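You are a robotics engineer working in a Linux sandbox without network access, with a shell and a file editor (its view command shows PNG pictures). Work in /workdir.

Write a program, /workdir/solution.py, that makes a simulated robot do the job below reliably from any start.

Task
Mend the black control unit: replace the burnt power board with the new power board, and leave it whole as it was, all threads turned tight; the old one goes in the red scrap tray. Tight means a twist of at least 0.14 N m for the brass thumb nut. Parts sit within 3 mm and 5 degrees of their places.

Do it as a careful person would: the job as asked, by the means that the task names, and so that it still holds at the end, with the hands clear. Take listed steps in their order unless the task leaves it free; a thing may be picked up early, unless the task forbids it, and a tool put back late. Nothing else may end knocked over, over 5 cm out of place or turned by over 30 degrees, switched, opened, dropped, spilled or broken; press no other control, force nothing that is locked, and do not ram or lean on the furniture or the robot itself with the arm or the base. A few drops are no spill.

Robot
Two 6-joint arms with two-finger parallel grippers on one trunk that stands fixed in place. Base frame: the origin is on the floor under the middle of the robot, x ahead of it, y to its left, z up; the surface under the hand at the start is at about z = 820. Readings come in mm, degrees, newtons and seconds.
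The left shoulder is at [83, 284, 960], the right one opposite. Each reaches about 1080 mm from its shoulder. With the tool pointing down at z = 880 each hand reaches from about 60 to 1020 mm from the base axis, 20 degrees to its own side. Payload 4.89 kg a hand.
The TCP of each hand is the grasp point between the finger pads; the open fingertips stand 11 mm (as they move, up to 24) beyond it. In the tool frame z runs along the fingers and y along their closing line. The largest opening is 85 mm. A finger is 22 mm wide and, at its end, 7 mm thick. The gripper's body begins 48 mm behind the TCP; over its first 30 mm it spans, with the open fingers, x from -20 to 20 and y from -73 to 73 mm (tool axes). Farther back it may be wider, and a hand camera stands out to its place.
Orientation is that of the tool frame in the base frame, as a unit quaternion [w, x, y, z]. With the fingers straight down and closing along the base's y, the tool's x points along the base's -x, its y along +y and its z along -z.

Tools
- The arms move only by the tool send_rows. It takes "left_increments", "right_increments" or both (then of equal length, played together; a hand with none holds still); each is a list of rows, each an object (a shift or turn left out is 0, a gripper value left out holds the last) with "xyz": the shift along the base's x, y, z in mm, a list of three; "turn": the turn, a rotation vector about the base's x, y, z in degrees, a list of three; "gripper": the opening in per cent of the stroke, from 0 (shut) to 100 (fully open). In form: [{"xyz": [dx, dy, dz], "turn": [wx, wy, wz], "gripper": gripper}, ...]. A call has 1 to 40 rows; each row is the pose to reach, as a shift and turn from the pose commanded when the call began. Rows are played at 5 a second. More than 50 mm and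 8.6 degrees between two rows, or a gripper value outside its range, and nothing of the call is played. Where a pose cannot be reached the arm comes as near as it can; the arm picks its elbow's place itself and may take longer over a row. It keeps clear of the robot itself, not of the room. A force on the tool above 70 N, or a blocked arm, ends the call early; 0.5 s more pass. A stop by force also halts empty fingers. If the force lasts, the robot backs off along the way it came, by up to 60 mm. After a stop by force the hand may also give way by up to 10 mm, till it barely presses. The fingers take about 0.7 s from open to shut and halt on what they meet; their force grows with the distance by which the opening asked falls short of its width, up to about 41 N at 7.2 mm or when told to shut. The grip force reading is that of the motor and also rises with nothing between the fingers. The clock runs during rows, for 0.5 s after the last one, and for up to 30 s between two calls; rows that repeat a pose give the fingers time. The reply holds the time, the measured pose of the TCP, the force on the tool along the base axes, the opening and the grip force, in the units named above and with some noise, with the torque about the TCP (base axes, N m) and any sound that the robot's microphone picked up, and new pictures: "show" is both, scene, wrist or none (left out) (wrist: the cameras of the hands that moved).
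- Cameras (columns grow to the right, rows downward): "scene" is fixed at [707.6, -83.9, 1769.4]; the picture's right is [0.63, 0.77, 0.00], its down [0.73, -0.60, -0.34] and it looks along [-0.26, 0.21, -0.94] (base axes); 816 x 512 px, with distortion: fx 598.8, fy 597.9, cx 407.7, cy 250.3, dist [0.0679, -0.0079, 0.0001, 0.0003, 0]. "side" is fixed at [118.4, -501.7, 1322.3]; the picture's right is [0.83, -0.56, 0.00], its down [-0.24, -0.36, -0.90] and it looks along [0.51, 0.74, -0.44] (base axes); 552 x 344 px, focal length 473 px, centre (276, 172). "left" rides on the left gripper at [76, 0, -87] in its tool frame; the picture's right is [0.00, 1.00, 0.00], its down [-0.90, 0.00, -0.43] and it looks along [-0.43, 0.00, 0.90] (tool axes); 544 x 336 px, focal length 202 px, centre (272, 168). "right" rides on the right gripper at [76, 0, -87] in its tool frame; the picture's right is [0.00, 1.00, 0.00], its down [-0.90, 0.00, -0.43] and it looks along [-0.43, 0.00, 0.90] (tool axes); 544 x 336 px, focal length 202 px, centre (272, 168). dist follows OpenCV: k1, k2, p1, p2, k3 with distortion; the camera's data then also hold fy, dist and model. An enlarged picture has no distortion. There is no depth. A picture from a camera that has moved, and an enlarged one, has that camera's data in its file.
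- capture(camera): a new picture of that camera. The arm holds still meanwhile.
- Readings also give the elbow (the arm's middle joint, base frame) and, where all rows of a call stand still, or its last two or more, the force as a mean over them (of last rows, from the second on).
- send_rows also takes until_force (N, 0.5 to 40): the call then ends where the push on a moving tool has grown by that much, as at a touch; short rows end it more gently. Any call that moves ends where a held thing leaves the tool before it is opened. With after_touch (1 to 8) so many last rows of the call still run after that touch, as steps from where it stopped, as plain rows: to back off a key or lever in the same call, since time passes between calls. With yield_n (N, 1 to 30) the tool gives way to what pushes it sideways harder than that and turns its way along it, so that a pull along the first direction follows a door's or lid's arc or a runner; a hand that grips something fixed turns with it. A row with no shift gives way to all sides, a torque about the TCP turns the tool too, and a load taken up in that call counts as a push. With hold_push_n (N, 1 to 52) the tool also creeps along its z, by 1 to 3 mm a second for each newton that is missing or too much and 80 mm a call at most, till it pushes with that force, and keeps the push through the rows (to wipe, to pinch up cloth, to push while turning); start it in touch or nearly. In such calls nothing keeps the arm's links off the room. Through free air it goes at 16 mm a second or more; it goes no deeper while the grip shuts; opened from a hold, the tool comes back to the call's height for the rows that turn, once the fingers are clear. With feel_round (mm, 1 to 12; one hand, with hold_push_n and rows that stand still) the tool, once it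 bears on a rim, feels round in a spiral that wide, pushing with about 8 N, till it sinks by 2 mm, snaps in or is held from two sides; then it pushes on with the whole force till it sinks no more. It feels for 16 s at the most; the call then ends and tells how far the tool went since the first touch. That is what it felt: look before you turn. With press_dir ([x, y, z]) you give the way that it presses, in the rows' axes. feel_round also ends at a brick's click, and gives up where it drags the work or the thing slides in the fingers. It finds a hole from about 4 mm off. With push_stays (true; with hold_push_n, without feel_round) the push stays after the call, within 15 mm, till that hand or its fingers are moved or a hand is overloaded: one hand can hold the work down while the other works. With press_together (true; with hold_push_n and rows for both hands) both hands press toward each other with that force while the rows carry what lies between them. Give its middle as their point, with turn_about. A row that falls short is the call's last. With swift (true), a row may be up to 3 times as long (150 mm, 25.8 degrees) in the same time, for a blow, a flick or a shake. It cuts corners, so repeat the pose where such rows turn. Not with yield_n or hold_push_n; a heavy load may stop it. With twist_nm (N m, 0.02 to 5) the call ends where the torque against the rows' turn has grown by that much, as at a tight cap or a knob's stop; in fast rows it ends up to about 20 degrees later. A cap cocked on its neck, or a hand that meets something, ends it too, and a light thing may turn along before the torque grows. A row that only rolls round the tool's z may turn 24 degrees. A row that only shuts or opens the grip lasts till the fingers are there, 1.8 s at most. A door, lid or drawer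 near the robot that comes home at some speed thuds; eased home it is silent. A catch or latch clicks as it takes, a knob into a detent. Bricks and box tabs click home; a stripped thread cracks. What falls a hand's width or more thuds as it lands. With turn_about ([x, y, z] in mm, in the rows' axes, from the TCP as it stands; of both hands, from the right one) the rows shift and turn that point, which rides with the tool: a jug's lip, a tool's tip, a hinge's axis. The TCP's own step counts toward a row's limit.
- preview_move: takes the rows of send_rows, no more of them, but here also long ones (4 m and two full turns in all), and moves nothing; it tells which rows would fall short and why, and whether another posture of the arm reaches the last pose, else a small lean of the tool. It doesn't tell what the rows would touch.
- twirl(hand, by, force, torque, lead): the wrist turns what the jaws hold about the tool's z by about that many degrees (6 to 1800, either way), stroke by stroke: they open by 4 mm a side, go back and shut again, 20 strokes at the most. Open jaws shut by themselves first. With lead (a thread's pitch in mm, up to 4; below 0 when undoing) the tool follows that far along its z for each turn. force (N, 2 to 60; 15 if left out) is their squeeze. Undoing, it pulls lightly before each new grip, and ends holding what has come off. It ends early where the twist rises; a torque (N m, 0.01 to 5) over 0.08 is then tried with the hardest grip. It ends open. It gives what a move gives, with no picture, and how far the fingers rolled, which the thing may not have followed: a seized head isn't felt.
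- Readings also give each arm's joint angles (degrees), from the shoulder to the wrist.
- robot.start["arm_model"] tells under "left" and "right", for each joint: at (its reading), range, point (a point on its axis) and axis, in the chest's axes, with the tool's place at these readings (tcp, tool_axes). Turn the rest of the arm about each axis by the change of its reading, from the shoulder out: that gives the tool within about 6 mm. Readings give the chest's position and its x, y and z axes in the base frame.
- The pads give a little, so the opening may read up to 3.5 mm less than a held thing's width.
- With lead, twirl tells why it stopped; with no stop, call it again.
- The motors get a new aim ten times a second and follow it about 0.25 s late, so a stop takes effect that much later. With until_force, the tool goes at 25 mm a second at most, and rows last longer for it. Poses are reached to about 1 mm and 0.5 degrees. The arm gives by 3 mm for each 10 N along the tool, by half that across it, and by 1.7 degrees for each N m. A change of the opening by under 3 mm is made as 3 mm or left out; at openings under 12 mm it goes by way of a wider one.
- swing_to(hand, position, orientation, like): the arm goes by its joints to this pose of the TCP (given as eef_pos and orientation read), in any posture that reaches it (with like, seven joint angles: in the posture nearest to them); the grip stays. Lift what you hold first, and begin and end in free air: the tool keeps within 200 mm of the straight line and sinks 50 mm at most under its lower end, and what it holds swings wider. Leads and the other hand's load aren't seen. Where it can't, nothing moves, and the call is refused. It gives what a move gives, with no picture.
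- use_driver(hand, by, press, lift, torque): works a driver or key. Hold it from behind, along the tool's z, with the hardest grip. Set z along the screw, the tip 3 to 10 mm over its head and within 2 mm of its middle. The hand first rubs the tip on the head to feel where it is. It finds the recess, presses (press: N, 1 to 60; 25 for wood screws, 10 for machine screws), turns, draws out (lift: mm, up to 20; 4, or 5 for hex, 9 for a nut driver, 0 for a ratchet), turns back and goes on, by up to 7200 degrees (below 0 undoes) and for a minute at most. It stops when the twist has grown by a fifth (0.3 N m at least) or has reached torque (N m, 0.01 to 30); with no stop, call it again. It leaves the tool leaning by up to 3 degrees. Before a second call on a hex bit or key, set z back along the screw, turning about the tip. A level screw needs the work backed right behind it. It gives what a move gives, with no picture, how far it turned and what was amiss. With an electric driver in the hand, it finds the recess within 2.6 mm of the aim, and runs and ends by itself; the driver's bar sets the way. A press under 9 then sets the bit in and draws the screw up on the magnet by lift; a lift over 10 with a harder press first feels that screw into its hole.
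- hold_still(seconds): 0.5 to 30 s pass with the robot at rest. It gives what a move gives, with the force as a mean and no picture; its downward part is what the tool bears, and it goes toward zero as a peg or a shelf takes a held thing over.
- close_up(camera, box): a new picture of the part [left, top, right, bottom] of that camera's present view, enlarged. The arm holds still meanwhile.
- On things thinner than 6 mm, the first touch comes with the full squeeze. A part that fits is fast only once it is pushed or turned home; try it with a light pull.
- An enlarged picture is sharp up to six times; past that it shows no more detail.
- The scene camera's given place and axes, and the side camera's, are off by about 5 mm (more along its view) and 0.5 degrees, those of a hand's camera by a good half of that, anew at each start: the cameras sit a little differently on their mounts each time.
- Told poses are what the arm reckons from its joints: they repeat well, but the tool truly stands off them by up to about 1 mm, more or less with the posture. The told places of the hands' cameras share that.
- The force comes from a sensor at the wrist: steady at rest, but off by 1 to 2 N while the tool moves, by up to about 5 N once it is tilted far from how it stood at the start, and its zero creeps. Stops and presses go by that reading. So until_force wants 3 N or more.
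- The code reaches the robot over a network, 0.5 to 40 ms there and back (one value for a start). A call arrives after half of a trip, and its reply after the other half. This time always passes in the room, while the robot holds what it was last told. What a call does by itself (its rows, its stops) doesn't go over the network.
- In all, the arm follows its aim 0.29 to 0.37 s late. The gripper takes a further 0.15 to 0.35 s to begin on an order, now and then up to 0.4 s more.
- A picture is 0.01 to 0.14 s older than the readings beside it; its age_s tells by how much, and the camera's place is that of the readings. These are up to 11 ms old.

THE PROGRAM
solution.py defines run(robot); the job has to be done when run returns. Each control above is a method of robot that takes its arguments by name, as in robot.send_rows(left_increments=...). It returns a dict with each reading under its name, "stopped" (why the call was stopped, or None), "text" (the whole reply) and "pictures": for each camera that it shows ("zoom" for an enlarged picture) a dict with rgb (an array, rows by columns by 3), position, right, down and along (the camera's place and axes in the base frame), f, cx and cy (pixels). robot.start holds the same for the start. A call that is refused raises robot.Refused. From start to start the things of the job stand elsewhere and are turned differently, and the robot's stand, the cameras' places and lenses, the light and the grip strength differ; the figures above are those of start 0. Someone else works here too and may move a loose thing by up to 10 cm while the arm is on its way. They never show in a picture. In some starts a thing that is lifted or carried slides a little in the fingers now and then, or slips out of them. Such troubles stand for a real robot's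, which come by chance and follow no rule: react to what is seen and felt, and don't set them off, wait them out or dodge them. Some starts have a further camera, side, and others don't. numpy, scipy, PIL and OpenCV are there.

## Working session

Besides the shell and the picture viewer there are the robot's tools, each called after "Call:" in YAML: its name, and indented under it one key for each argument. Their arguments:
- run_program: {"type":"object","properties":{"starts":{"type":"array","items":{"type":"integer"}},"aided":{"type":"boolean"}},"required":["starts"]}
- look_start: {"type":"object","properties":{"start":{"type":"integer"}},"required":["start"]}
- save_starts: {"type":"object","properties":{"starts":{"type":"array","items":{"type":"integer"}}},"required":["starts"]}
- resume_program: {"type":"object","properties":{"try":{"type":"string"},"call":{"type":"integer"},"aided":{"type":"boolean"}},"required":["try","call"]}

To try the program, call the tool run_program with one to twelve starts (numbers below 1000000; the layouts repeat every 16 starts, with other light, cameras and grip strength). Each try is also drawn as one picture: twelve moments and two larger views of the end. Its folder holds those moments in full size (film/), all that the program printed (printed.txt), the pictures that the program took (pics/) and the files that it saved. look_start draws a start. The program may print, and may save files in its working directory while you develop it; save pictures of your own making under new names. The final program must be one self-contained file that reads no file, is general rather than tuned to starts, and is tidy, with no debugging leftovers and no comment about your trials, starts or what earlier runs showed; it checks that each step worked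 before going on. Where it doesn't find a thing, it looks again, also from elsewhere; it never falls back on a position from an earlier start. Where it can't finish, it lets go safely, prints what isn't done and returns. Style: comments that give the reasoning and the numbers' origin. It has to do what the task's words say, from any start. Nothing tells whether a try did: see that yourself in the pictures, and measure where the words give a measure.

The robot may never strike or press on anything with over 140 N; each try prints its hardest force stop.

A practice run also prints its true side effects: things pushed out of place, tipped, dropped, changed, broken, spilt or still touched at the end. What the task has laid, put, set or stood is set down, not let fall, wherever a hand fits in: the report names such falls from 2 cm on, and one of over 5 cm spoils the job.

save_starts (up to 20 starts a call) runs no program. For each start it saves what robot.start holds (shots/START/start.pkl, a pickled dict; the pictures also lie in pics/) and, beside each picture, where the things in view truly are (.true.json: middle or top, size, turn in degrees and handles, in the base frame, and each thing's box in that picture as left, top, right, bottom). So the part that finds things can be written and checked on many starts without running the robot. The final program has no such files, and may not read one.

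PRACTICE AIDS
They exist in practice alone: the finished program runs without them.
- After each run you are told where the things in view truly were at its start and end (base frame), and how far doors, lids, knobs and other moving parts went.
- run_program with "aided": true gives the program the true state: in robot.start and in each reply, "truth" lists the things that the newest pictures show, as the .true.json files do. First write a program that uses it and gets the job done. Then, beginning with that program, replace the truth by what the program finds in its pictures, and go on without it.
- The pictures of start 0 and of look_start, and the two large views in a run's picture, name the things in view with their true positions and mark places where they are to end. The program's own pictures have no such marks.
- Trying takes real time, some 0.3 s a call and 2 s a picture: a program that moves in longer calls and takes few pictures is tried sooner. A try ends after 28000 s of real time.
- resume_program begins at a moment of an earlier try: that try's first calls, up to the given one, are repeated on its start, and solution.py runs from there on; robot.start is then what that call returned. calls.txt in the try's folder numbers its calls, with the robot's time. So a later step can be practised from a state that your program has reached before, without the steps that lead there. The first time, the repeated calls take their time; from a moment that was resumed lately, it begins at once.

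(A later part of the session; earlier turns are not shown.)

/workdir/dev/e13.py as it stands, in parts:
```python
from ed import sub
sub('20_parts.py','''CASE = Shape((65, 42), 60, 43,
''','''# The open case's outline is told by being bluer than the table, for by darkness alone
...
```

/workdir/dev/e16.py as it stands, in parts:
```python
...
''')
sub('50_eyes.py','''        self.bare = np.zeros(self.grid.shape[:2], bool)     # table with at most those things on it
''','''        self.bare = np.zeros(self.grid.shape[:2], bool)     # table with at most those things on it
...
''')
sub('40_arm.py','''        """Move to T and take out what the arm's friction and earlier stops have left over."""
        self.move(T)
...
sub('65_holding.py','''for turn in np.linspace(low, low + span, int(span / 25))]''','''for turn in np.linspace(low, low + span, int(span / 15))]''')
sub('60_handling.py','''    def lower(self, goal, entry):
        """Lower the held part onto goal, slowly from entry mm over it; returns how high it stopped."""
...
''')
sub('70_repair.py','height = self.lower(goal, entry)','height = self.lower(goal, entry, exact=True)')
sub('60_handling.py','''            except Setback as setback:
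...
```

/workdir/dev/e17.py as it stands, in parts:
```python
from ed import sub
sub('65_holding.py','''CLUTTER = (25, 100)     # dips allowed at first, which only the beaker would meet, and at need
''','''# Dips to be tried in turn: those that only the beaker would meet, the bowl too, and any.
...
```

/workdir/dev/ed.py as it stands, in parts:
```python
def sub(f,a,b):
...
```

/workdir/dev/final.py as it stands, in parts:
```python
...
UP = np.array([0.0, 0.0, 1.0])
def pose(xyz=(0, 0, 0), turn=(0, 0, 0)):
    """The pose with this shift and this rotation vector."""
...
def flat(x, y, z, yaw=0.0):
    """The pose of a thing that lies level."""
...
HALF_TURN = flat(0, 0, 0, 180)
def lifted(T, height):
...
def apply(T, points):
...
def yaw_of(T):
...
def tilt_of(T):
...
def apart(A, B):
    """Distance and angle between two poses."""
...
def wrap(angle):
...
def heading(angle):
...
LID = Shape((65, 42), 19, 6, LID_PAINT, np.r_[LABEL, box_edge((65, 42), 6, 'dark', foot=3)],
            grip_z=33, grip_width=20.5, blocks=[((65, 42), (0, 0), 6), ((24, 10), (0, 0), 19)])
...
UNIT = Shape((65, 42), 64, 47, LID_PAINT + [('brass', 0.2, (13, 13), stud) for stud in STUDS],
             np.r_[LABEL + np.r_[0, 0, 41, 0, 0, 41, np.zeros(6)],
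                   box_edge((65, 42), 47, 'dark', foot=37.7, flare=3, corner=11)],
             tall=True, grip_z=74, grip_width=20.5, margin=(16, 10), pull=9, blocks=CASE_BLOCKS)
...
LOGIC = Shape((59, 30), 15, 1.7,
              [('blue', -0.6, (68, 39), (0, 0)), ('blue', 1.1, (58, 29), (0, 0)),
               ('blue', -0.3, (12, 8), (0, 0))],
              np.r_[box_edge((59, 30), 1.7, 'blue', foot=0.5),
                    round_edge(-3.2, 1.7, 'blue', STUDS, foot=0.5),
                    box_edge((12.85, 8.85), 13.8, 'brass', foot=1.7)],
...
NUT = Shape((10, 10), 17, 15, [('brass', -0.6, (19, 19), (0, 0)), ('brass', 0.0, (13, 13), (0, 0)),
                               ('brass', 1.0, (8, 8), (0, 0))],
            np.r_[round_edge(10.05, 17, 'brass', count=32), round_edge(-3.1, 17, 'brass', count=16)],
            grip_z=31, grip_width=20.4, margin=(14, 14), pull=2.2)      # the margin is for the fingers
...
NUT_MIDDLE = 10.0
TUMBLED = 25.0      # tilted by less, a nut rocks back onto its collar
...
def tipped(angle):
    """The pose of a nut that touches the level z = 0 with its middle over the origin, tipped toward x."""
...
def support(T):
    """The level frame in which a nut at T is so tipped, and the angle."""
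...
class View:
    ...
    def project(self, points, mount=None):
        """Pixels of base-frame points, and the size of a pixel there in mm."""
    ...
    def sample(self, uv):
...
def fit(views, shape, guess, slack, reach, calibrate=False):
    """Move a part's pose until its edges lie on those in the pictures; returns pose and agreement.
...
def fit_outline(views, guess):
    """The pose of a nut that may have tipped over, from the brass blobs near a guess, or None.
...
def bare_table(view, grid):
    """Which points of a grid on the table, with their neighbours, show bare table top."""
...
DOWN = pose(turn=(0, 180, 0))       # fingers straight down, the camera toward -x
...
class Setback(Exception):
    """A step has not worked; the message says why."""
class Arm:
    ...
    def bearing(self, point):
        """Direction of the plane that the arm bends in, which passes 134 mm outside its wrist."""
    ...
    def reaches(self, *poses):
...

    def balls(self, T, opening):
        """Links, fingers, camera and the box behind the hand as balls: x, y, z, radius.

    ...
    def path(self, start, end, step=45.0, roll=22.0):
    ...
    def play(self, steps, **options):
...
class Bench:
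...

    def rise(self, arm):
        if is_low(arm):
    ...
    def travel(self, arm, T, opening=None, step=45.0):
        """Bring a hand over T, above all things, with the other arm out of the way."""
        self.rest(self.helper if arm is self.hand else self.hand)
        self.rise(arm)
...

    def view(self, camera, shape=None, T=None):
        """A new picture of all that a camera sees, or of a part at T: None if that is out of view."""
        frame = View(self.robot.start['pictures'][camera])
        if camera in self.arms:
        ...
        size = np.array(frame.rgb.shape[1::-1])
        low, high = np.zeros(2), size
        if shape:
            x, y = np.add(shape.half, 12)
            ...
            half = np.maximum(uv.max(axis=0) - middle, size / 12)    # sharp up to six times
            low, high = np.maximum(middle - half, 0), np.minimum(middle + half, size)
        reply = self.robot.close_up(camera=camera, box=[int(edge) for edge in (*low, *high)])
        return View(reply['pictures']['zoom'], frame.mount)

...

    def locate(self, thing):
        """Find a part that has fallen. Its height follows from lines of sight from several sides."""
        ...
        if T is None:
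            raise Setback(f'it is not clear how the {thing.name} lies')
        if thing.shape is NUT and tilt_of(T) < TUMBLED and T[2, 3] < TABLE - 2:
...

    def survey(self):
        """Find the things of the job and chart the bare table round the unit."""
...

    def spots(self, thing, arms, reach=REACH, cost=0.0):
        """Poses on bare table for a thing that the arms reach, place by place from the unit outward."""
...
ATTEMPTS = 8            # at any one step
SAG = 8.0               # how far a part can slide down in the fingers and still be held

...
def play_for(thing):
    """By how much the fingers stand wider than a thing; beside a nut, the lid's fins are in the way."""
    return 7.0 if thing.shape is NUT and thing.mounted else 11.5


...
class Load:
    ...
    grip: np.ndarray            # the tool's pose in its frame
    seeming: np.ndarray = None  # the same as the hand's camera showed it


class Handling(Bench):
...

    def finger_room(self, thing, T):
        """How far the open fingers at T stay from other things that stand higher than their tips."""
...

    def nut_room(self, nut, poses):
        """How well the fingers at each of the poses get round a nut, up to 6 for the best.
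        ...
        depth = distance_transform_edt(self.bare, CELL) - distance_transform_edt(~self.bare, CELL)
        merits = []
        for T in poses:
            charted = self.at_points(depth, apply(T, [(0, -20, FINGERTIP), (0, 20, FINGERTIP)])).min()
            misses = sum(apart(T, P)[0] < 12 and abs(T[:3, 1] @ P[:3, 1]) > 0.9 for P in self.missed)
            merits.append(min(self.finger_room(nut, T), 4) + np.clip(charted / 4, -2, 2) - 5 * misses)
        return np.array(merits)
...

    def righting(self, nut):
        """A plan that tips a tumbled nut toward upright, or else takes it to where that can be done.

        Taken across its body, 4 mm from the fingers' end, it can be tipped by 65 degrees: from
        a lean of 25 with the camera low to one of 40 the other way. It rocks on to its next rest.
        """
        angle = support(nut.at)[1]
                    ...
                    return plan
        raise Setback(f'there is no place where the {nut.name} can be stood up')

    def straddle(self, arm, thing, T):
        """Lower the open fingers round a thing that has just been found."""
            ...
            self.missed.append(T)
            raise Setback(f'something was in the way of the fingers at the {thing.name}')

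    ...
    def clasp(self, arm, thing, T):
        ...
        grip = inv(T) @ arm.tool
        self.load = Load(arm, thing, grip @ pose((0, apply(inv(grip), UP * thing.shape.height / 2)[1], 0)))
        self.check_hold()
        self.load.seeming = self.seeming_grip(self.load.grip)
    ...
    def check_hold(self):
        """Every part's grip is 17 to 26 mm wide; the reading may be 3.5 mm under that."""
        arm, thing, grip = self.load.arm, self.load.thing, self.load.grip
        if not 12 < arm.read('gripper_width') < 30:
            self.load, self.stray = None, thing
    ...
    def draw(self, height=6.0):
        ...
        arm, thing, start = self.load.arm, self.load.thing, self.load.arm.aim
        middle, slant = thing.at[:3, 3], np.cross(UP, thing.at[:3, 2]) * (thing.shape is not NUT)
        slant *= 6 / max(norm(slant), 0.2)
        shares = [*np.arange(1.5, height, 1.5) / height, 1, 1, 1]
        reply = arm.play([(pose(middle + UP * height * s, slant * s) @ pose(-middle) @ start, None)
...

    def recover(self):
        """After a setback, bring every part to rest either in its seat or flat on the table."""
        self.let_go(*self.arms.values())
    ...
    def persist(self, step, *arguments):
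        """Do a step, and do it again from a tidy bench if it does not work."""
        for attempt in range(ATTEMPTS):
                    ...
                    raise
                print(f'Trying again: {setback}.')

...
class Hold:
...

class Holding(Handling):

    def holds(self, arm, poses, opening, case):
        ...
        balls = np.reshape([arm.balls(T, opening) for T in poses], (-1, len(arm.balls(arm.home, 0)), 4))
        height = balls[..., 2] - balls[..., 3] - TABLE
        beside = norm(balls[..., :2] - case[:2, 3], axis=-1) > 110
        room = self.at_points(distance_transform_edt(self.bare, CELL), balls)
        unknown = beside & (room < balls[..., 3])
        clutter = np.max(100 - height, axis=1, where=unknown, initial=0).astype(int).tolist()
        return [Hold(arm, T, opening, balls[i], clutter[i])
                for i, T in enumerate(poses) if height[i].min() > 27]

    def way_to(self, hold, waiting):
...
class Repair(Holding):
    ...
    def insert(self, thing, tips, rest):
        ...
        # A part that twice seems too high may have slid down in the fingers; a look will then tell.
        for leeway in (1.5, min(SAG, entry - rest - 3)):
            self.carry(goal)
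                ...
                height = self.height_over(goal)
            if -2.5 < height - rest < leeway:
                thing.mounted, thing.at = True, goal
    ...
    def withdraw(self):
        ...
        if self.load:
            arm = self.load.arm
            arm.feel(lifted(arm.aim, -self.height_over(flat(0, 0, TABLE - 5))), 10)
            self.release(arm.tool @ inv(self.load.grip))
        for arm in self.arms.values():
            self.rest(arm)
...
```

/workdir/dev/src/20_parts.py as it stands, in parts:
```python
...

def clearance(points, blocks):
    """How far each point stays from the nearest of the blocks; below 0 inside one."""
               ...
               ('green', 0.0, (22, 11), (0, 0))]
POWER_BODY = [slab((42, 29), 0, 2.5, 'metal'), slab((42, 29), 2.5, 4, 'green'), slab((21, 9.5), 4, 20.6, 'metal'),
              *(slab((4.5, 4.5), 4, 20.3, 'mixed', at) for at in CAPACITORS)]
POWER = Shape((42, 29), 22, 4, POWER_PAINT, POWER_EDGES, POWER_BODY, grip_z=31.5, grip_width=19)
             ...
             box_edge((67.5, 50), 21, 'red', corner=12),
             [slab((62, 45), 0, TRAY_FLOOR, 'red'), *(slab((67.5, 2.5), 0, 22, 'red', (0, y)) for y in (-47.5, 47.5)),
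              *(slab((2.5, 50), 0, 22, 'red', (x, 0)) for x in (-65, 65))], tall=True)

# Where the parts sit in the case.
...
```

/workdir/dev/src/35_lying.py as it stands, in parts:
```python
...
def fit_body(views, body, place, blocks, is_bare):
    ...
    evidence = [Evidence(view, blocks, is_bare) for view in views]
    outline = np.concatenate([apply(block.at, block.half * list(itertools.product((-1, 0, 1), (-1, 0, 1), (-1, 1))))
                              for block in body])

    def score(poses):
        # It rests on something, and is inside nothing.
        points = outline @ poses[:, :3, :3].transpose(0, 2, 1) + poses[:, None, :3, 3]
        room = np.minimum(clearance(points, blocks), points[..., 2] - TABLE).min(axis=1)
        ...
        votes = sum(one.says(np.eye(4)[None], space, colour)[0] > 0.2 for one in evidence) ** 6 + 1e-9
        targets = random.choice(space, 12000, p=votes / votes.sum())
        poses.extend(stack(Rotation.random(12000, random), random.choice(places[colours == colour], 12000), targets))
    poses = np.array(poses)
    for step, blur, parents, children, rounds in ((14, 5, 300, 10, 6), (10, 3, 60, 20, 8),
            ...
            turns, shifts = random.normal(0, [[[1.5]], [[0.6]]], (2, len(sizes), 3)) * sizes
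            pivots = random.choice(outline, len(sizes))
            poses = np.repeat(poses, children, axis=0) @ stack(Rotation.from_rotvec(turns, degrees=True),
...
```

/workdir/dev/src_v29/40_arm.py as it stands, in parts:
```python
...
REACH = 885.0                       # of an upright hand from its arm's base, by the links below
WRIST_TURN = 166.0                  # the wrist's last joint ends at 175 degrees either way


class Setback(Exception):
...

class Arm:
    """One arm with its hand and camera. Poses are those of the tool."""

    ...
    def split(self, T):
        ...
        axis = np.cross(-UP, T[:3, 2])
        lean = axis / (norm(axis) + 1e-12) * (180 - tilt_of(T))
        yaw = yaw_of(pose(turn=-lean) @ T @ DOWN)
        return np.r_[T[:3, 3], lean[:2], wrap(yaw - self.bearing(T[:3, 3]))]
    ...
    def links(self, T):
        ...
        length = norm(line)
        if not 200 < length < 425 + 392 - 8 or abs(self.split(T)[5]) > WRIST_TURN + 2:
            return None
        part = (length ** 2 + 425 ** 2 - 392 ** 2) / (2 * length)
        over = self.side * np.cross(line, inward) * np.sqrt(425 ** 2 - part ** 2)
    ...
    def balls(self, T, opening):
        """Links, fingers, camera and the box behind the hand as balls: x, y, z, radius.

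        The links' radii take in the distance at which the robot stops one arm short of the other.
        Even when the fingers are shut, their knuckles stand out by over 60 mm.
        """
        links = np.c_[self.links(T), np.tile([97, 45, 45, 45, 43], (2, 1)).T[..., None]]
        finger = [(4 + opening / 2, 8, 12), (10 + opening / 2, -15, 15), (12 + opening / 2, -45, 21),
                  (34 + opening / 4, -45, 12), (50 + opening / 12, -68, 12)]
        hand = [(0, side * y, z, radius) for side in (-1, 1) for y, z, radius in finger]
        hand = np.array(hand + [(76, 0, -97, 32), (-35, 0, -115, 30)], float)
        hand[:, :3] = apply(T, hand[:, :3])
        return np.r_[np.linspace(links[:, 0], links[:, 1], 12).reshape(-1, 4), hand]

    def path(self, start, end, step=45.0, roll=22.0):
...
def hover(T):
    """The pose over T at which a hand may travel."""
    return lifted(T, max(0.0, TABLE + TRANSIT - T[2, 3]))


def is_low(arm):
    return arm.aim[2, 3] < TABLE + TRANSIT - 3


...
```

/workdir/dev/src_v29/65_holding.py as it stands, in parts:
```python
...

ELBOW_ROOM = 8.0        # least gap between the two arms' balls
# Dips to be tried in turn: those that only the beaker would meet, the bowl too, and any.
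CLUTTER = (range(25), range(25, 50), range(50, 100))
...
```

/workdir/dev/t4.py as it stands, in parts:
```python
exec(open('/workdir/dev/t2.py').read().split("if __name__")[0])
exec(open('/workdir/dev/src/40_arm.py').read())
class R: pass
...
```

```bash
cd /workdir/dev; cp -r src src_v31pre; cat ed.py; cat > /tmp/e1.py <<'EOF'
from ed import sub
sub('20_parts.py', '''def clearance(points, blocks):''', '''def outline(body):
    """The corners of a body's blocks, and the middles of their long edges and faces."""
    signs = list(itertools.product((-1, 0, 1), (-1, 0, 1), (-1, 1)))
    return np.concatenate([apply(block.at, block.half * signs) for block in body])


def clearance(points, blocks):''')
sub('20_parts.py', '''POWER_BODY = [slab((42, 29), 0, 2.5, 'metal'), slab((42, 29), 2.5, 4, 'green'), slab((21, 9.5), 4, 20.6, 'metal'),
              *(slab((4.5, 4.5), 4, 20.3, 'mixed', at) for at in CAPACITORS)]''', '''POWER_BODY = [slab((42, 29), 0, 2.5, 'metal'), slab((42, 29), 2.5, 4, 'green'),
              slab((21, 9.5), 4, 20.6, 'metal'), *(slab((4.5, 4.5), 4, 20.3, 'mixed', at) for at in CAPACITORS)]''')
sub('20_parts.py', '''             [slab((62, 45), 0, TRAY_FLOOR, 'red'), *(slab((67.5, 2.5), 0, 22, 'red', (0, y)) for y in (-47.5, 47.5)),
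''', '''             [slab((62, 45), 0, TRAY_FLOOR, 'red'),
              *(slab((67.5, 2.5), 0, 22, 'red', (0, y)) for y in (-47.5, 47.5)),
''')
sub('35_lying.py', '''    outline = np.concatenate([apply(block.at, block.half * list(itertools.product((-1, 0, 1), (-1, 0, 1), (-1, 1))))
                              for block in body])
''', '''    corners = outline(body)
''')
sub('35_lying.py', 'points = outline @ poses', 'points = corners @ poses')
sub('35_lying.py', 'random.choice(outline, len(sizes))', 'random.choice(corners, len(sizes))')
sub('35_lying.py', '''        targets = random.choice(space, 12000, p=votes / votes.sum())
        poses.extend(stack(Rotation.random(12000, random), random.choice(places[colours == colour], 12000), targets))
''', '''        pivots = random.choice(places[colours == colour], 12000)
        targets = random.choice(space, len(pivots), p=votes / votes.sum())
        poses.extend(stack(Rotation.random(len(pivots), random), pivots, targets))
''')

# arm
sub('40_arm.py', '''WRIST_TURN = 166.0                  # the wrist's last joint ends at 175 degrees either way
''', '''WRIST_TURN = 166.0                  # the wrist's last joint ends at 175 degrees either way
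ELBOW_ROOM = 8.0                    # least gap between the two arms' balls
''')
sub('65_holding.py', '''ELBOW_ROOM = 8.0        # least gap between the two arms' balls
''', '')
sub('40_arm.py', '''        if not 200 < length < 425 + 392 - 8 or abs(self.split(T)[5]) > WRIST_TURN + 2:
            return None
''', '''        # When the hand leans, the last joint differs from the turn that split tells by up to 40 degrees.
        turn = self.split(T)[5]
        joint = turn + wrap(np.degrees(np.arctan2(-link @ T[:3, 1], -link @ T[:3, 0])) - turn)
        if not 200 < length < 425 + 392 - 8 or abs(turn) > WRIST_TURN + 2 or abs(joint) > 173:
            return None
''')
sub('40_arm.py', '''        """Links, fingers, camera and the box behind the hand as balls: x, y, z, radius.

        The links' radii take in the distance at which the robot stops one arm short of the other.
        Even when the fingers are shut, their knuckles stand out by over 60 mm.
        """
        links = np.c_[self.links(T), np.tile([97, 45, 45, 45, 43], (2, 1)).T[..., None]]
        finger = [(4 + opening / 2, 8, 12), (10 + opening / 2, -15, 15), (12 + opening / 2, -45, 21),
                  (34 + opening / 4, -45, 12), (50 + opening / 12, -68, 12)]
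        hand = [(0, side * y, z, radius) for side in (-1, 1) for y, z, radius in finger]
        hand = np.array(hand + [(76, 0, -97, 32), (-35, 0, -115, 30)], float)
        hand[:, :3] = apply(T, hand[:, :3])
        return np.r_[np.linspace(links[:, 0], links[:, 1], 12).reshape(-1, 4), hand]
''', '''        """Links and hand as balls: x, y, z, radius.

        The links' radii take in the distance at which the robot stops one arm short of the other.
        """
        links = np.c_[self.links(T), np.tile([97, 45, 45, 45, 43], (2, 1)).T[..., None]]
        return np.r_[np.linspace(links[:, 0], links[:, 1], 12).reshape(-1, 4), hand_balls(T, opening)]
''')
sub('40_arm.py', '''class Arm:
''', '''def hand_balls(T, opening):
    """The camera, the box behind the hand and the fingers as balls; the two for the pads come last.

    Even when the fingers are shut, their knuckles stand out by over 60 mm.
    """
    finger = [(50 + opening / 12, -68, 12), (34 + opening / 4, -45, 12), (12 + opening / 2, -45, 21),
              (10 + opening / 2, -15, 15), (4 + opening / 2, 8, 12)]
    balls = np.array([(76, 0, -97, 32), (-35, 0, -115, 30),
                      *((0, side * y, z, radius) for y, z, radius in finger for side in (-1, 1))])
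    return np.c_[apply(T, balls[:, :3]), balls[:, 3]]


def fingertip(opening):
    """How far the fingers reach beyond the TCP; they swing back on an arc, to 11 mm when open."""
    return FINGERTIP - 13 * ((opening - 12) / (OPEN - 12)) ** 2


def pads(T, opening):
    """Points all round the fingers' last 28 mm, which are 22 mm wide and under 8 thick."""
    across = np.outer((-1, 1), opening / 2 + np.array([0, 8])).ravel()
    return apply(T, list(itertools.product((-11, -5, 0, 5, 11), across, fingertip(opening) - np.arange(0, 29, 7))))


def lean_of(T):
    """By how much the tool points away from straight down."""
    return 180 - tilt_of(T)


class Arm:
''')
sub('40_arm.py', '(180 - tilt_of(T))\n        yaw', 'lean_of(T)\n        yaw')
sub('40_arm.py', '''    """The pose over T at which a hand may travel."""
    return lifted(T, max(0.0, TABLE + TRANSIT - T[2, 3]))


def is_low(arm):
    return arm.aim[2, 3] < TABLE + TRANSIT - 3
''', '''    """The pose over T at which a hand may travel; past a lean of 50 degrees its camera hangs lowest."""
    return lifted(T, max(0.0, TABLE + TRANSIT + 2.5 * max(0, lean_of(T) - 50) - T[2, 3]))


def is_low(arm):
    return (hover(arm.aim) - arm.aim)[2, 3] > 3
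''')
EOF
cp /tmp/e1.py e18.py; python e18.py; cat vis.py | head -30; python - <<'EOF'
import json
print(open('/workdir/runs/031_start5/calls.txt').read()[:600])
EOF
```

```text
def sub(f,a,b):
    p='/workdir/dev/src/'+f; s=open(p).read(); assert s.count(a)==1,(f,a,s.count(a)); open(p,'w').write(s.replace(a,b))
import glob,pickle,sys
for f in sorted(glob.glob('/workdir/dev/src/[0-5]*.py')): exec(compile(open(f).read(),f,'exec'))
np.set_printoptions(precision=2,suppress=True,linewidth=170)
def L(n): return pickle.load(open('/workdir/runs/'+n+'.pkl','rb'))
def overlay(view,shape,T,reach=1.,k=2):
    edges=clear_edges(view,shape,T)
    im=cv2.resize(view.rgb[:,:,::-1].astype(np.uint8),None,fx=k,fy=k,interpolation=cv2.INTER_CUBIC)
    m=match_edges(view,edges,T,reach); e=edge_misfit(view,m,T); tol=max(1.5,.4/view.project(T[:3,3])[1])
    for p in view.project(apply(T,m[0]))[0]: cv2.circle(im,tuple(np.int32(np.clip((p+.5)*k,-9e3,9e3))),2,(0,0,255),-1)
    for p,r in zip(m[1][m[4]],e[m[4]]): cv2.circle(im,tuple(np.int32((p+.5)*k)),2,(0,255,0) if abs(r)<tol else (255,0,255),-1)
    return im
def sheet(ims,cols,name,w=816):
    h=int(w*336/544); ims=[cv2.resize(i,(w,h),interpolation=cv2.INTER_AREA) for i in ims]
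    while len(ims)%cols: ims.append(np.zeros_like(ims[0]))
    cv2.imwrite(name,np.vstack([np.hstack(ims[i:i+cols]) for i in range(0,len(ims),cols)]))
def show(T): return np.r_[T[:3,3],yaw_of(T),turn_of(inv(levelled(T))@T)[:2]]
import json,os
def picmap(run):
    calls=[int(l.split()[0]) for l in open(f'/workdir/runs/{run}/calls.txt') if 'close_up' in l]
    pics=sorted(glob.glob(f'/workdir/runs/{run}/pics/*_zoom.png'),key=lambda p:int(os.path.basename(p).split('_')[0]))
    return dict(zip(calls,pics))
def load(run,call,mount=np.eye(4)):
    p=picmap(run)[call]; d=json.load(open(p[:-3]+'json')); d['rgb']=cv2.imread(p)[:,:,::-1]
    return View(d,mount)
def fits(run): return pickle.load(open(f'/workdir/runs/{run}/fits.pkl','rb'))
def fitim(run,call,k=2,which=-1):
    f=[f for f in fits(run) if f['calls'][0]==call][which]
    return overlay(load(run,call,f['mount']),globals()[f['shape']],f['T'],k=k)
1 2.3 s send_rows
2 2.3 s close_up
3 4.1 s close_up
4 4.1 s close_up
5 4.5 s close_up
6 4.6 s close_up
7 5.1 s close_up
8 7.8 s send_rows
9 7.8 s close_up
10 10.0 s send_rows
11 10.0 s close_up
12 12.0 s send_rows
13 12.1 s close_up
14 14.1 s send_rows
15 14.1 s close_up
16 16.0 s send_rows
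17 16.0 s close_up
18 18.1 s send_rows
19 18.1 s close_up
20 20.2 s send_rows
21 20.2 s close_up
22 20.2 s close_up
23 22.8 s send_rows
24 22.8 s close_up
25 29.0 s send_rows
26 29.0 s close_up
27 30.2 s send_rows
28 30.2 s close_up
29 32.2 s send_rows
30 32.3 s close_up
31 34.3 s send_rows
32 34.3 s close_
```

View /workdir/start0/pics/000_scene.png

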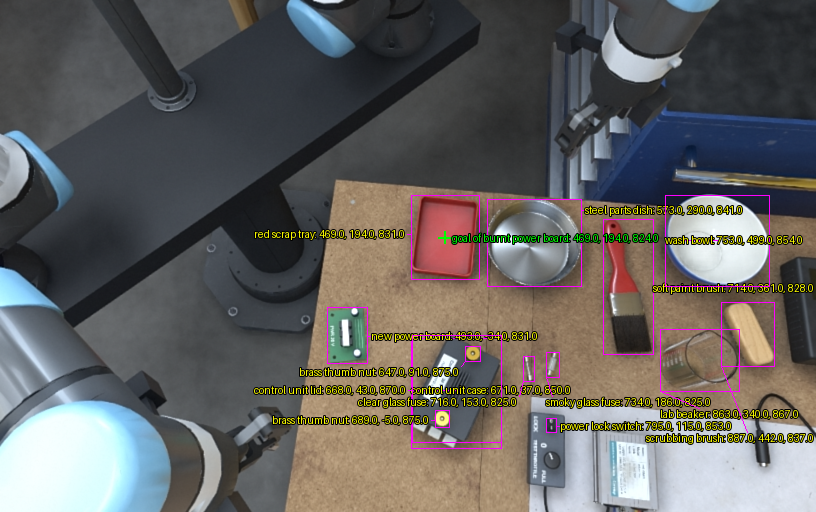

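```bash
cd /workdir/dev; ls ../shots | head -3; cat > t34.py <<'EOF'
exec(open('/workdir/dev/vis.py').read())
st=pickle.load(open(sorted(glob.glob('/workdir/shots/*/start.pkl'))[0],'rb'))
class R: start=st
rng=np.random.default_rng(0)
for name in ('right','left'):
    arm=Arm(R,name,dict(st)); m=st['arm_model'][name]
    if name=='right': print({k:np.round(v,2).tolist() for k,v in m.items() if k in('at','range')})
    def fk(q):
        T=np.eye(4); T[:3,:3]=np.array(m['tool_axes']).T; T[:3,3]=m['tcp']
        for j in reversed(range(len(q))):
            p=np.array(m['point'][j]); T=pose(p,np.array(m['axis'][j])*(q[j]-m['at'][j]))@pose(-p)@T
        return pose(st['chest position'])@T
    out=[]
    for _ in range(400):
        q=np.array(m['at'],float); lo,hi=np.array(m['range']).T
        q+=rng.uniform(-1,1,len(q))*np.array([20,20,0,20,50,50,175])*(hi>lo); T=fk(q)
        if lean_of(T)>62: continue
        along=T[:3,2]; third=T[:3,3]-242*along; inward=heading(arm.bearing(third)+90*arm.side); link=arm.side*np.cross(along,inward)
        turn=arm.split(T)[5]; joint=turn+wrap(np.degrees(np.arctan2(-link@T[:3,1],-link@T[:3,0]))-turn)
        out.append((q[-1],wrap(joint),turn))
    out=np.array(out); print(name,out[:4],abs(wrap(out[:,0]-out[:,1])).max(),abs(wrap(out[:,0]+out[:,1])).max(),abs(wrap(out[:,2]-out[:,1])).max())
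EOF
python t34.py
```

```text
0
1
10
{'at': [7.14, 9.38, 0.0, 79.03, 88.42, 89.99, 7.12], 'range': [[-170.0, 170.0], [-95.0, 112.0], [0.0, 0.0], [2.0, 164.0], [-66.0, 273.0], [-170.0, 170.0], [-175.0, 175.0]]}
right [[-157.97  157.96  152.97]
 [ 175.41 -175.41 -144.79]
 [  15.99  -15.99    3.67]
 [ -55.23   55.23   61.51]] 178.57097404654166 0.017037625892470487 41.96816617561393
left [[134.3  134.29 131.9 ]
 [ 23.21  23.2  -19.19]
 [ 46.13  46.13  29.16]
 [-30.6  -30.59 -14.53]] 0.033349912159877704 179.6341746546019 63.36290978496612
```

```bash
cd /workdir/dev; cat > t35.py <<'EOF'
exec(open('/workdir/dev/vis.py').read())
ims=[]
for run in ('032_start1','032_start5','032_start8'):
    fs=[f for f in fits(run) if f['shape']=='LOGIC' and f['q']>.6 and tilt_of(f['T'])<1]
    on=[f for f in fs if f['T'][2,3]>840][:1]; off=[f for f in fs if f['T'][2,3]<823][:1]
    for f in on+off:
        v=load(run,f['calls'][0],f['mount']); g=np.stack(np.meshgrid(np.arange(-75,75,.3),np.arange(45,-45,-.3),[1.7]),-1)[:,:,0]
        ims.append(v.sample(v.project(apply(f['T'],g))[0])[...,::-1].astype(np.uint8))
while len(ims)%2: ims.append(ims[0]*0)
cv2.imwrite('a.png',np.vstack([np.hstack(ims[i:i+2]) for i in range(0,len(ims),2)]))
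EOF
python t35.py
```

```text
(no output)
```

View /workdir/dev/a.png

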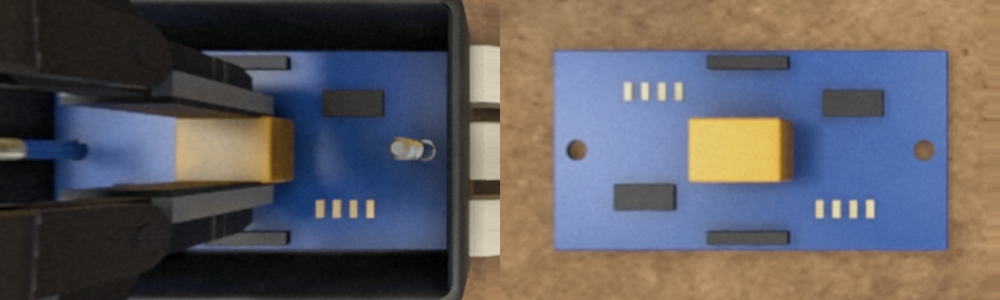

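```bash
cd /workdir/dev; cat > src/62_fallen.py <<'EOF'


# ----------------------------------------------------------------------------
# Putting right what has fallen.
# ----------------------------------------------------------------------------

TABLE_TOP = slab((2000, 2000), 0, TABLE, 'table')
UPRIGHT, UPSIDE_DOWN = np.eye(4), pose(turn=(180, 0, 0))
FARTHEST_LEAN = 60.5            # of a hand; beyond it, the palm comes down on the table
BACK = pose((0, 0, -26))        # this far back along the fingers, they are clear of the part
CLEAR_OF_FINGERS = (92, 0, 452, 200)    # the part of a hand's picture that the open fingers stay out of


def any_grips(shape):
    """Grips on a board or the lid, each with its width: from the top, on an edge, and from side to side."""
    (x, y), middle = shape.half, shape.face / 2
    grips = [(lifted(grip_pose(shape, 0, lean), higher), shape.grip_width)
             for lean in range(-40, 41, 20) for higher in (0, 4)]
    # The fingers' ends reach 12 mm over an edge, and 10 mm past the sides.
    for (side, half), shift, lean in itertools.product(
            ((0, x), (90, y), (180, x), (270, y)), (0, -14, 14), (0, -30, 30)):
        end = flat(0, 0, middle, side) @ flat(half - 12, shift, 0, lean)
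        grips.append((end @ pose(turn=(0, -90, 0)) @ flat(0, 0, -FINGERTIP, 90), shape.face))
    if 2 * y + PLAY < OPEN:
        grips += [(pose((shift, 0, middle), (0, lean, 0)) @ pose((0, 0, 10 - fingertip(2 * y))), 2 * y)
                  for shift in (0, 12 - x, x - 12) for lean in range(0, 360, 15)]
    return [(grip @ flat(0, 0, 0, roll), width) for grip, width in grips for roll in (0, 180)]


def leaving(shape, grip, opening, rest):
    """The pose over the level z = 0 nearest to rest at which the hand can let go of a part, or None.

    The part is tipped about its lowest edge. From up to 65 degrees it falls onto its
    underside; upside down, it is so narrow at its foot that it has to be let go level.
    """
    corners, axis = outline(shape.body), np.cross((rest @ grip)[:3, 2], -UP)
    for tilt in range(0, 66 if rest is UPRIGHT else 1, 5):
        T = pose(turn=tilt * axis / (norm(axis) + 1e-9)) @ rest
        foot = corners[apply(T, corners)[:, 2].argmin()]
        T = pose(apply(rest, foot) * (1, 1, 0) - apply(T, foot)) @ T
        balls = hand_balls(T @ grip, opening, fine=True)
        if lean_of(T @ grip) < FARTHEST_LEAN and np.all(balls[:, 2] - balls[:, 3] > 2.5):
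            return T
    return None


@dataclass
class Rescue:
    """A way to take a fallen board or lid."""
    arm: Arm
    at: np.ndarray          # the tool's pose as the fingers shut
    grip: np.ndarray
    width: float
    lie: np.ndarray         # how it is then left, against lying flat
    cost: float


class Recovery(Handling):

    def locate_nut(self, nut):
        """Find a nut that has fallen. Its height follows from lines of sight from several sides."""
        self.find(nut)
        across, ends, views = [], [], []
        for camera in self.circle(nut.at[:, 3], (0, 120, -120, -60, 60, 165), 150):
            if self.confirm(camera, nut):
                views.append(self.view(camera, NUT, nut.at))
                top = apply(nut.at, UP * NUT.face)
                way = top - views[-1].told[:3, 3]
                across.append(np.eye(3) - np.outer(way, way) / (way @ way))
                ends.append(across[-1] @ top)
                self.bare |= bare_table(self.view(camera), self.grid) & ~self.specks
            if len(views) == 3:
                break
        T = None
        if len(views) > 1:
            T = fit_outline(views, pose(np.linalg.solve(sum(across), sum(ends)) - top) @ nut.at)
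        if T is None:
            raise Setback(f'it is not clear how the {nut.name} lies')
        if tilt_of(T) < TUMBLED and T[2, 3] < TABLE - 2:
            T = flat(*T[:2, 3], TABLE) @ tipped(180)    # on its head, its body is 4 mm lower than upright
        self.note(nut, steadied(NUT, T))

    def righting(self, nut):
        """A plan that tips a tumbled nut toward upright, or else takes it to where that can be done.

        Taken across its body, 4 mm from the fingers' end, it can be tipped by 65 degrees: from
        a lean of 25 with the camera low to one of 40 the other way. It rocks on to its next rest.
        """
        angle = support(nut.at)[1]
        tip = min(angle, 65)
        grip = (pose((0, 0, NUT_MIDDLE), (0, 25 / 65 * tip - angle, 0))
                @ flat(0, 0, FINGERTIP - 4, 180) @ DOWN)
        unit = placed([slab((78, 45), 0, UNIT.height, 'dark')], self.case.at)   # with fins and connectors

        def clear(arm, T):
            return arm.reaches(T, hover(T)) and leeway(arm.balls(T, 32), unit) > 0

        T = nut.at @ grip
        arms = [arm for arm in self.arms.values() if clear(arm, T) and self.nut_room(nut, [T])[0] > 3.5]
        for spot in itertools.islice(self.spots(nut, [self.hand]), 150):
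            for arm in arms:
                goals = [goal @ tipped(angle - tip) for goal in spot]
                plan = self.route(arm, nut.at, [grip], [goal for goal in goals if clear(arm, goal @ grip)])
                if plan:
                    return plan
            if not arms:
                goals = [goal @ tipped(angle) for goal in spot]
                plan = self.plan(nut, nut.at, [goal for goal in goals if clear(self.hand, goal @ grip)])
                if plan:
                    return plan
        raise Setback(f'there is no place where the {nut.name} can be stood up')

    def stand_up(self, nut):
        """Leave a fallen nut upright on its stud or on the table."""
        self.locate_nut(nut)
        for _ in range(5):
            if tilt_of(nut.at) > TUMBLED:
                self.set_down(self.fetch(nut, lambda: self.righting(nut)))
                self.locate_nut(nut)
        nut.mounted = self.sits(nut)
        if not (nut.mounted or lies_flat(nut.at)):
            self.set_down(self.fetch(nut, lambda: self.parking(nut)))

    def look_round(self, thing, place):
        """How a board or the lid lies, as seen from three sides of a place; None if it is not there."""
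        views = [self.view(camera, box=CLEAR_OF_FINGERS) for camera in self.circle(place, (0, 120, -120), 150)]
        for view in views:
            self.bare |= bare_table(view, self.grid) & ~self.specks
        surely_bare = binary_erosion(self.bare, iterations=4)
        T, score = fit_body(views, thing.shape.body, place, self.surroundings(thing),
                            lambda points: self.at_points(surely_bare, points))
        if score < 150:     # half of what a board shows that stands on its edge in the case
            return None
        if tilt_of(T) < 60:     # where its face shows, its edges tell its pose better
            turns = [UPRIGHT] if thing.shape in (LID, LOGIC) else [UPRIGHT, HALF_TURN]
            better, score = max((fit(views, thing.shape, T @ turn, FREE_SLACK, 4) for turn in turns),
                                key=lambda found: found[1])
            if score > 0.5:
                return steadied(thing.shape, better)
        return T

    def locate(self, thing):
        """Find how a board or the lid lies: where it fell, in the case, where it may bounce, or anywhere."""
        fell = thing.at[:3, 3]
        for place in (fell, self.case.at[:3, 3], *(fell + 140 * heading(a) for a in range(0, 360, 90)), None):
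            if place is None:
                self.search(thing)
                place = thing.at[:3, 3]
            for _ in range(3):
                T = self.look_round(thing, place)
                if T is None:
                    break
                if norm(T[:2, 3] - place[:2]) < 35:     # then all three pictures show the whole of it
                    return self.note(thing, T)
                place = T[:3, 3]
        raise Setback(f'it is not clear how the {thing.name} lies')

    def rescues(self, thing, start, rest):
        """The ways to take a part that lies at start and to leave it at rest, best first.

        The fingers may shut on a narrow grip 15 degrees askew; the part then turns into them.
        """
        own, others = placed(thing.shape.body, start), [TABLE_TOP, *self.surroundings(thing)]
        ways, sweeps = [], []
        for grip, width in any_grips(thing.shape):
            lie = leaving(thing.shape, grip, width + PLAY, rest) if lean_of(start @ grip) < 80 else None
            for skew, arm in itertools.product((0, -15, 15) if width < 30 else [0], self.arms.values()):
                T = start @ grip @ pose((0, 0, 17), (skew, 0, 0)) @ pose((0, 0, -17))
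                way_in = [T, T @ BACK, hover(T @ BACK)]
                if lie is None or lean_of(T) > FARTHEST_LEAN or not self.passes(arm, way_in):
                    continue
                balls = np.concatenate([arm.balls(P, width + PLAY, fine=True) for P in way_in])
                room = leeway(np.r_[balls, hand_balls(T, width, fine=True)], others)
                if room > -3 and leeway(balls, own) > 0:     # the balls are a little larger than the hand
                    misses = sum(np.all(np.less(apart(T, P), (12, 25))) for P in self.missed)
                    cost = (lean_of(T) / 20 + tilt_of(inv(rest) @ lie) / 10 + abs(skew) / 4 - min(room, 5)
                            + 2 * (not arm.calibrated) + 8 * misses)
                    ways.append(Rescue(arm, T, grip, width, lie, cost))
                    sweeps.append(arm.balls(T, width + PLAY))
        for way, dips in zip(ways, self.dips(np.array(sweeps), self.case.at) if ways else []):
            way.cost += dips.sum() / 10
        return sorted(ways, key=lambda way: way.cost)

    def passes(self, arm, poses):
        """Whether an arm reaches the poses clear of the other one at its home."""
        other = self.helper if arm is self.hand else self.hand
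        idle = other.balls(other.home, OPEN)
        return all(arm.reaches(T) and gap(arm.balls(T, OPEN), idle) > ELBOW_ROOM for T in poses)

    def aloft(self, thing, way, end):
        """Poses over both ends of a carry between which the part clears the unit as in any other."""
        corners = apply(inv(way.grip), outline(thing.shape.body))
        hang = max(-(corners @ T[2, :3]).min() for T in [way.at, *way.arm.path(way.at, end)])
        return [hover(lifted(T, TABLE + UNIT.height + 15 + hang - T[2, 3])) for T in (way.at, end)]

    def landings(self, thing, way):
        """The poses on bare table at which a part that is taken that way can be left."""
        arm, others = way.arm, self.surroundings(thing)
        for spot in itertools.islice(self.spots(thing, [self.hand, arm]), 40):
            ends = sorted((goal @ way.lie @ way.grip for goal in spot),
                          key=lambda T: abs(arm.split(T)[5] - arm.split(way.at)[5]))
            for T in ends:
                if not arm.reaches(T, T @ BACK) or leeway(arm.balls(T, way.width + PLAY), others) < 8:
                    continue
                if (self.dips(arm.balls(T @ BACK, OPEN), self.case.at).max() < 25
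                        and self.passes(arm, [T, *arm.path(*self.aloft(thing, way, T))])):
                    yield T @ inv(way.grip)

    def way_out(self, thing):
        """How to take a part and where to leave it: face up, or else where it can be turned over."""
        for rest in (UPRIGHT, UPSIDE_DOWN):
            for way in self.rescues(thing, thing.at, rest)[:12]:
                for goal in itertools.islice(self.landings(thing, way), 0, 60, 3):
                    if rest is UPRIGHT or self.rescues(thing, goal, UPRIGHT):
                        return way, goal
        raise Setback(f'the fingers cannot get at the {thing.name}')

    def drop_off(self):
        """Lower the held part straight down, and let go of it wherever it first touches."""
        arm, thing, grip = self.load.arm, self.load.thing, self.load.grip
        height = apply(arm.aim @ inv(grip), outline(thing.shape.body))[:, 2].min() - TABLE
        arm.feel(lifted(arm.aim, -height - 6), 20)
        self.note(thing, arm.tool @ inv(grip))
        self.load = None

    def shift(self, thing, way, goal):
        """Take a fallen part and leave it at goal."""
        arm, opening = way.arm, way.width + PLAY
        self.travel(arm, way.at @ BACK, opening)
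        self.missed.append(way.at)
        try:
            arm.zero = arm.read('force')[2]
            if arm.feel(way.at @ BACK, 0) or arm.feel(way.at, 12) and apart(arm.tool, way.at)[0] > 4:
                raise Setback(f'something was in the way of the fingers at the {thing.name}')
            arm.set_fingers(0)
            arm.emptied, self.load = None, Load(arm, thing, way.grip, way.width)
            self.check_hold()
            self.lift()
            for T in self.aloft(thing, way, goal @ way.grip):
                arm.move(T, step=30)
                self.check_hold()
        finally:
            if self.load:
                self.drop_off()
            if is_low(arm):
                arm.set_fingers(opening)
                arm.play([(T, None) for T in arm.path(arm.aim, arm.aim @ BACK, 6)], until_force=8)
                self.rise(arm)

    def lay_flat(self, thing):
        """Leave a fallen board or lid in its seat, or flat on the table where a hand can take it."""
        for _ in range(6):
            self.locate(thing)
            thing.mounted = self.sits(thing)
            if thing.mounted or lies_flat(thing.at) and self.plan(thing, thing.at, [thing.at]):
                return
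            way, goal = self.way_out(thing)
            self.shift(thing, way, goal)
            if tilt_of(goal) < 1:
                self.note(thing, goal)
                return self.find(thing)
        raise Setback(f'the {thing.name} cannot be laid flat')

    def recover(self):
        """After a setback, bring every part to rest either in its seat or flat on the table."""
        self.let_go(*self.arms.values())
        if self.load:
            self.park()
        elif self.stray is self.case:
            self.find(self.case)
        elif self.stray:
            self.stray.mounted = False
            (self.stand_up if self.stray.shape is NUT else self.lay_flat)(self.stray)
        self.stray = None

    def persist(self, step, *arguments):
        """Do a step, and do it again from a tidy bench if it does not work."""
        for attempt in range(ATTEMPTS):
            try:
                if attempt:
                    self.recover()
                return step(*arguments)
            except (Setback, self.robot.Refused) as setback:
                if attempt == ATTEMPTS - 1:
                    raise
                print(f'Trying again: {setback}.')
EOF
cat > e19.py <<'EOF'
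from ed import sub
import re
def cut(f,a,b):
    p='/workdir/dev/src/'+f; s=open(p).read(); i=s.index(a); j=s.index(b,i) if b else len(s); open(p,'w').write((s[:i]+s[j:]).rstrip('\n')+'\n')
# arm
cut('40_arm.py','def hand_balls','def lean_of')
sub('40_arm.py','def lean_of','''def fingertip(opening):
    """How far the fingers reach beyond the TCP; they swing back on an arc, to 11 mm when open."""
    return FINGERTIP - 13 * ((opening - 12) / (OPEN - 12)) ** 2


def pads(opening):
    """Points all round the fingers' last 28 mm, which are 22 mm wide and under 8 thick."""
    across = np.outer((-1, 1), (opening / 2, opening / 2 + 8)).ravel()
    return list(itertools.product((-11, -5, 0, 5, 11), across, fingertip(opening) - np.arange(0, 29, 7)))


def hand_balls(T, opening, fine=False):
    """Camera, the box behind the hand and the fingers as balls; with fine, the pads are points.

    Even when the fingers are shut, their knuckles stand out by over 60 mm.
    """
    finger = [(4 + opening / 2, 8, 12), (10 + opening / 2, -15, 15), (12 + opening / 2, -45, 21),
              (34 + opening / 4, -45, 12), (50 + opening / 12, -68, 12)]
    balls = [(0, side * y, z, radius) for y, z, radius in finger for side in (-1, 1)]
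    if fine:
        balls[:2] = [(*point, 0) for point in pads(opening)]
    balls = np.array(balls + [(76, 0, -97, 32), (-35, 0, -115, 30)])
    return np.c_[apply(T, balls[:, :3]), balls[:, 3]]


def lean_of''')
sub('40_arm.py','def balls(self, T, opening):','def balls(self, T, opening, fine=False):')
sub('40_arm.py','hand_balls(T, opening)]','hand_balls(T, opening, fine)]')
sub('40_arm.py','by up to 40 degrees','by up to 60 degrees')
open('src/40_arm.py','a').write('''

def leeway(balls, blocks):
    """The free space between balls and blocks."""
    return np.min(clearance(balls[:, :3], blocks) - balls[:, 3])
''')
# eyes
cut('50_eyes.py','    def locate(self','    def survey')
sub('50_eyes.py','''    def view(self, camera, shape=None, T=None):
        """A new picture of all that a camera sees, or of a part at T: None if that is out of view."""
''','''    def view(self, camera, shape=None, T=None, box=None):
        """A new picture of all that a camera sees, of a box of it, or of a part at T if that is in view."""
''')
sub('50_eyes.py','''        low, high = np.zeros(2), size
''','''        box = box or (0, 0, *size)
''')
sub('50_eyes.py','''            low, high = np.maximum(middle - half, 0), np.minimum(middle + half, size)
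        reply = self.robot.close_up(camera=camera, box=[int(edge) for edge in (*low, *high)])
''','''            box = (*np.maximum(middle - half, 0), *np.minimum(middle + half, size))
        reply = self.robot.close_up(camera=camera, box=[int(edge) for edge in box])
''')
sub('50_eyes.py','''    def rise(self, arm):''','''    def surroundings(self, thing):
        """The blocks of all the job's other things."""
        return [block for other in self.things if other is not thing and other.at is not None
                for block in placed(other.shape.body, other.at)]

    def idle(self, arm):
        """The other arm."""
        return self.helper if arm is self.hand else self.hand

    def rise(self, arm):''')
sub('50_eyes.py','self.rest(self.helper if arm is self.hand else self.hand)','self.rest(self.idle(arm))')
sub('62_fallen.py','''        other = self.helper if arm is self.hand else self.hand
        idle = other.balls(other.home, OPEN)
        return all(arm.reaches(T) and gap(arm.balls(T, OPEN), idle) > ELBOW_ROOM for T in poses)
''','''        other = self.idle(arm).balls(self.idle(arm).home, OPEN)
        return all(arm.reaches(T) and gap(arm.balls(T, OPEN), other) > ELBOW_ROOM for T in poses)
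''')
sub('50_eyes.py','''    def spots(self''','''    def dips(self, balls, case):
        """How far each ball dips into the 100 mm that unknown things may stand up beside the case."""
        beside = norm(balls[..., :2] - case[:2, 3], axis=-1) > 110
        unknown = self.at_points(distance_transform_edt(self.bare, CELL), balls) < balls[..., 3]
        return np.maximum(TABLE + 100 + balls[..., 3] - balls[..., 2], 0) * (beside & unknown)

    def spots(self''')
sub('62_fallen.py','''def any_grips(shape):''','''def steadied(shape, T):
    """A measured pose, made level if its slant is within the fit's error of 1.2 mm."""
    if tilt_of(T) * shape.half[0] > np.degrees(1.2):
        return T
    return flat(*T[:2, 3], TABLE if T[2, 3] < TABLE + 3 else T[2, 3], yaw_of(T))


def lies_flat(T):
    return T[2, 3] < TABLE + 1 and tilt_of(T) < 0.5


def any_grips(shape):''')
# handling
cut('60_handling.py','    def finger_room','    def nut_room')
cut('60_handling.py','    def righting','    def straddle')
cut('60_handling.py','    def recover',None)
sub('60_handling.py','''        merits = []
        for T in poses:
''','''        others, merits = self.surroundings(nut), []
        for T in poses:
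            room = clearance(apply(T, pads(NUT.grip_width + play_for(nut))), others).min()
''')
sub('60_handling.py','min(self.finger_room(nut, T), 4)','np.clip(room, 0, 4)')
sub('60_handling.py','''SAG = 8.0 ''','''PLAY = 11.5             # by how much the open fingers stand wider than a part
SAG = 8.0 ''')
sub('60_handling.py','''    """By how much the fingers stand wider than a thing; beside a nut, the lid's fins are in the way."""
    return 7.0 if thing.shape is NUT and thing.mounted else 11.5
''','''    """Beside a nut on its stud, the lid's fins leave the fingers less play."""
    return 7.0 if thing.shape is NUT and thing.mounted else PLAY
''')
sub('60_handling.py','''    seeming: np.ndarray = None  # the same as the hand's camera showed it
''','''    width: float                # between the pads
    seeming: np.ndarray = None  # the grip as the hand's camera showed it
''')
sub('60_handling.py','''        self.load = Load(arm, thing, grip @ pose((0, apply(inv(grip), UP * thing.shape.height / 2)[1], 0)))
''','''        grip = grip @ pose((0, apply(inv(grip), UP * thing.shape.height / 2)[1], 0))
        self.load = Load(arm, thing, grip, thing.shape.grip_width)
''')
sub('60_handling.py','''        """Every part's grip is 17 to 26 mm wide; the reading may be 3.5 mm under that."""
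''','''        """Taken another way round, a part is 4 mm narrower or 8 wider; the reading may be 3.5 mm less."""
''')
sub('60_handling.py',"if not 12 < arm.read('gripper_width') < 30:","if not -8 < arm.read('gripper_width') - self.load.width < 11:")
sub('60_handling.py','''        middle, slant = thing.at[:3, 3], np.cross(UP, thing.at[:3, 2]) * (thing.shape is not NUT)
        slant *= 6 / max(norm(slant), 0.2)
''','''        middle, slant = thing.at[:3, 3], np.cross(UP, thing.at[:3, 2])
        slant *= 6 / max(norm(slant), 0.2) * (thing.shape is not NUT and tilt_of(thing.at) < 60)
''')
# holding
sub('65_holding.py','class Holding(Handling)','class Holding(Recovery)')
sub('65_holding.py','''        height = balls[..., 2] - balls[..., 3] - TABLE
        beside = norm(balls[..., :2] - case[:2, 3], axis=-1) > 110
        room = self.at_points(distance_transform_edt(self.bare, CELL), balls)
        unknown = beside & (room < balls[..., 3])
        clutter = np.max(100 - height, axis=1, where=unknown, initial=0).astype(int).tolist()
        return [Hold(arm, T, opening, balls[i], clutter[i])
                for i, T in enumerate(poses) if height[i].min() > 27]
''','''        return [Hold(arm, T, opening, some, int(dips.max()))
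                for T, some, dips in zip(poses, balls, self.dips(balls, case))
                if np.all(some[:, 2] - some[:, 3] > TABLE + 27)]
''')
sub('70_repair.py','''            arm = self.load.arm
            arm.feel(lifted(arm.aim, -self.height_over(flat(0, 0, TABLE - 5))), 10)
            self.release(arm.tool @ inv(self.load.grip))
''','''            self.drop_off()
            self.let_go(*self.arms.values())
''')
sub('70_repair.py','for leeway in (1.5,','for allowed in (1.5,')
sub('70_repair.py','< leeway:','< allowed:')
EOF
python e19.py; cat src/*.py > final.py; python -m pyflakes final.py 2>/dev/null | head; awk 'length>112{print FILENAME": "FNR}' src/*.py; wc -l final.py
```

```text
2241 final.py
```

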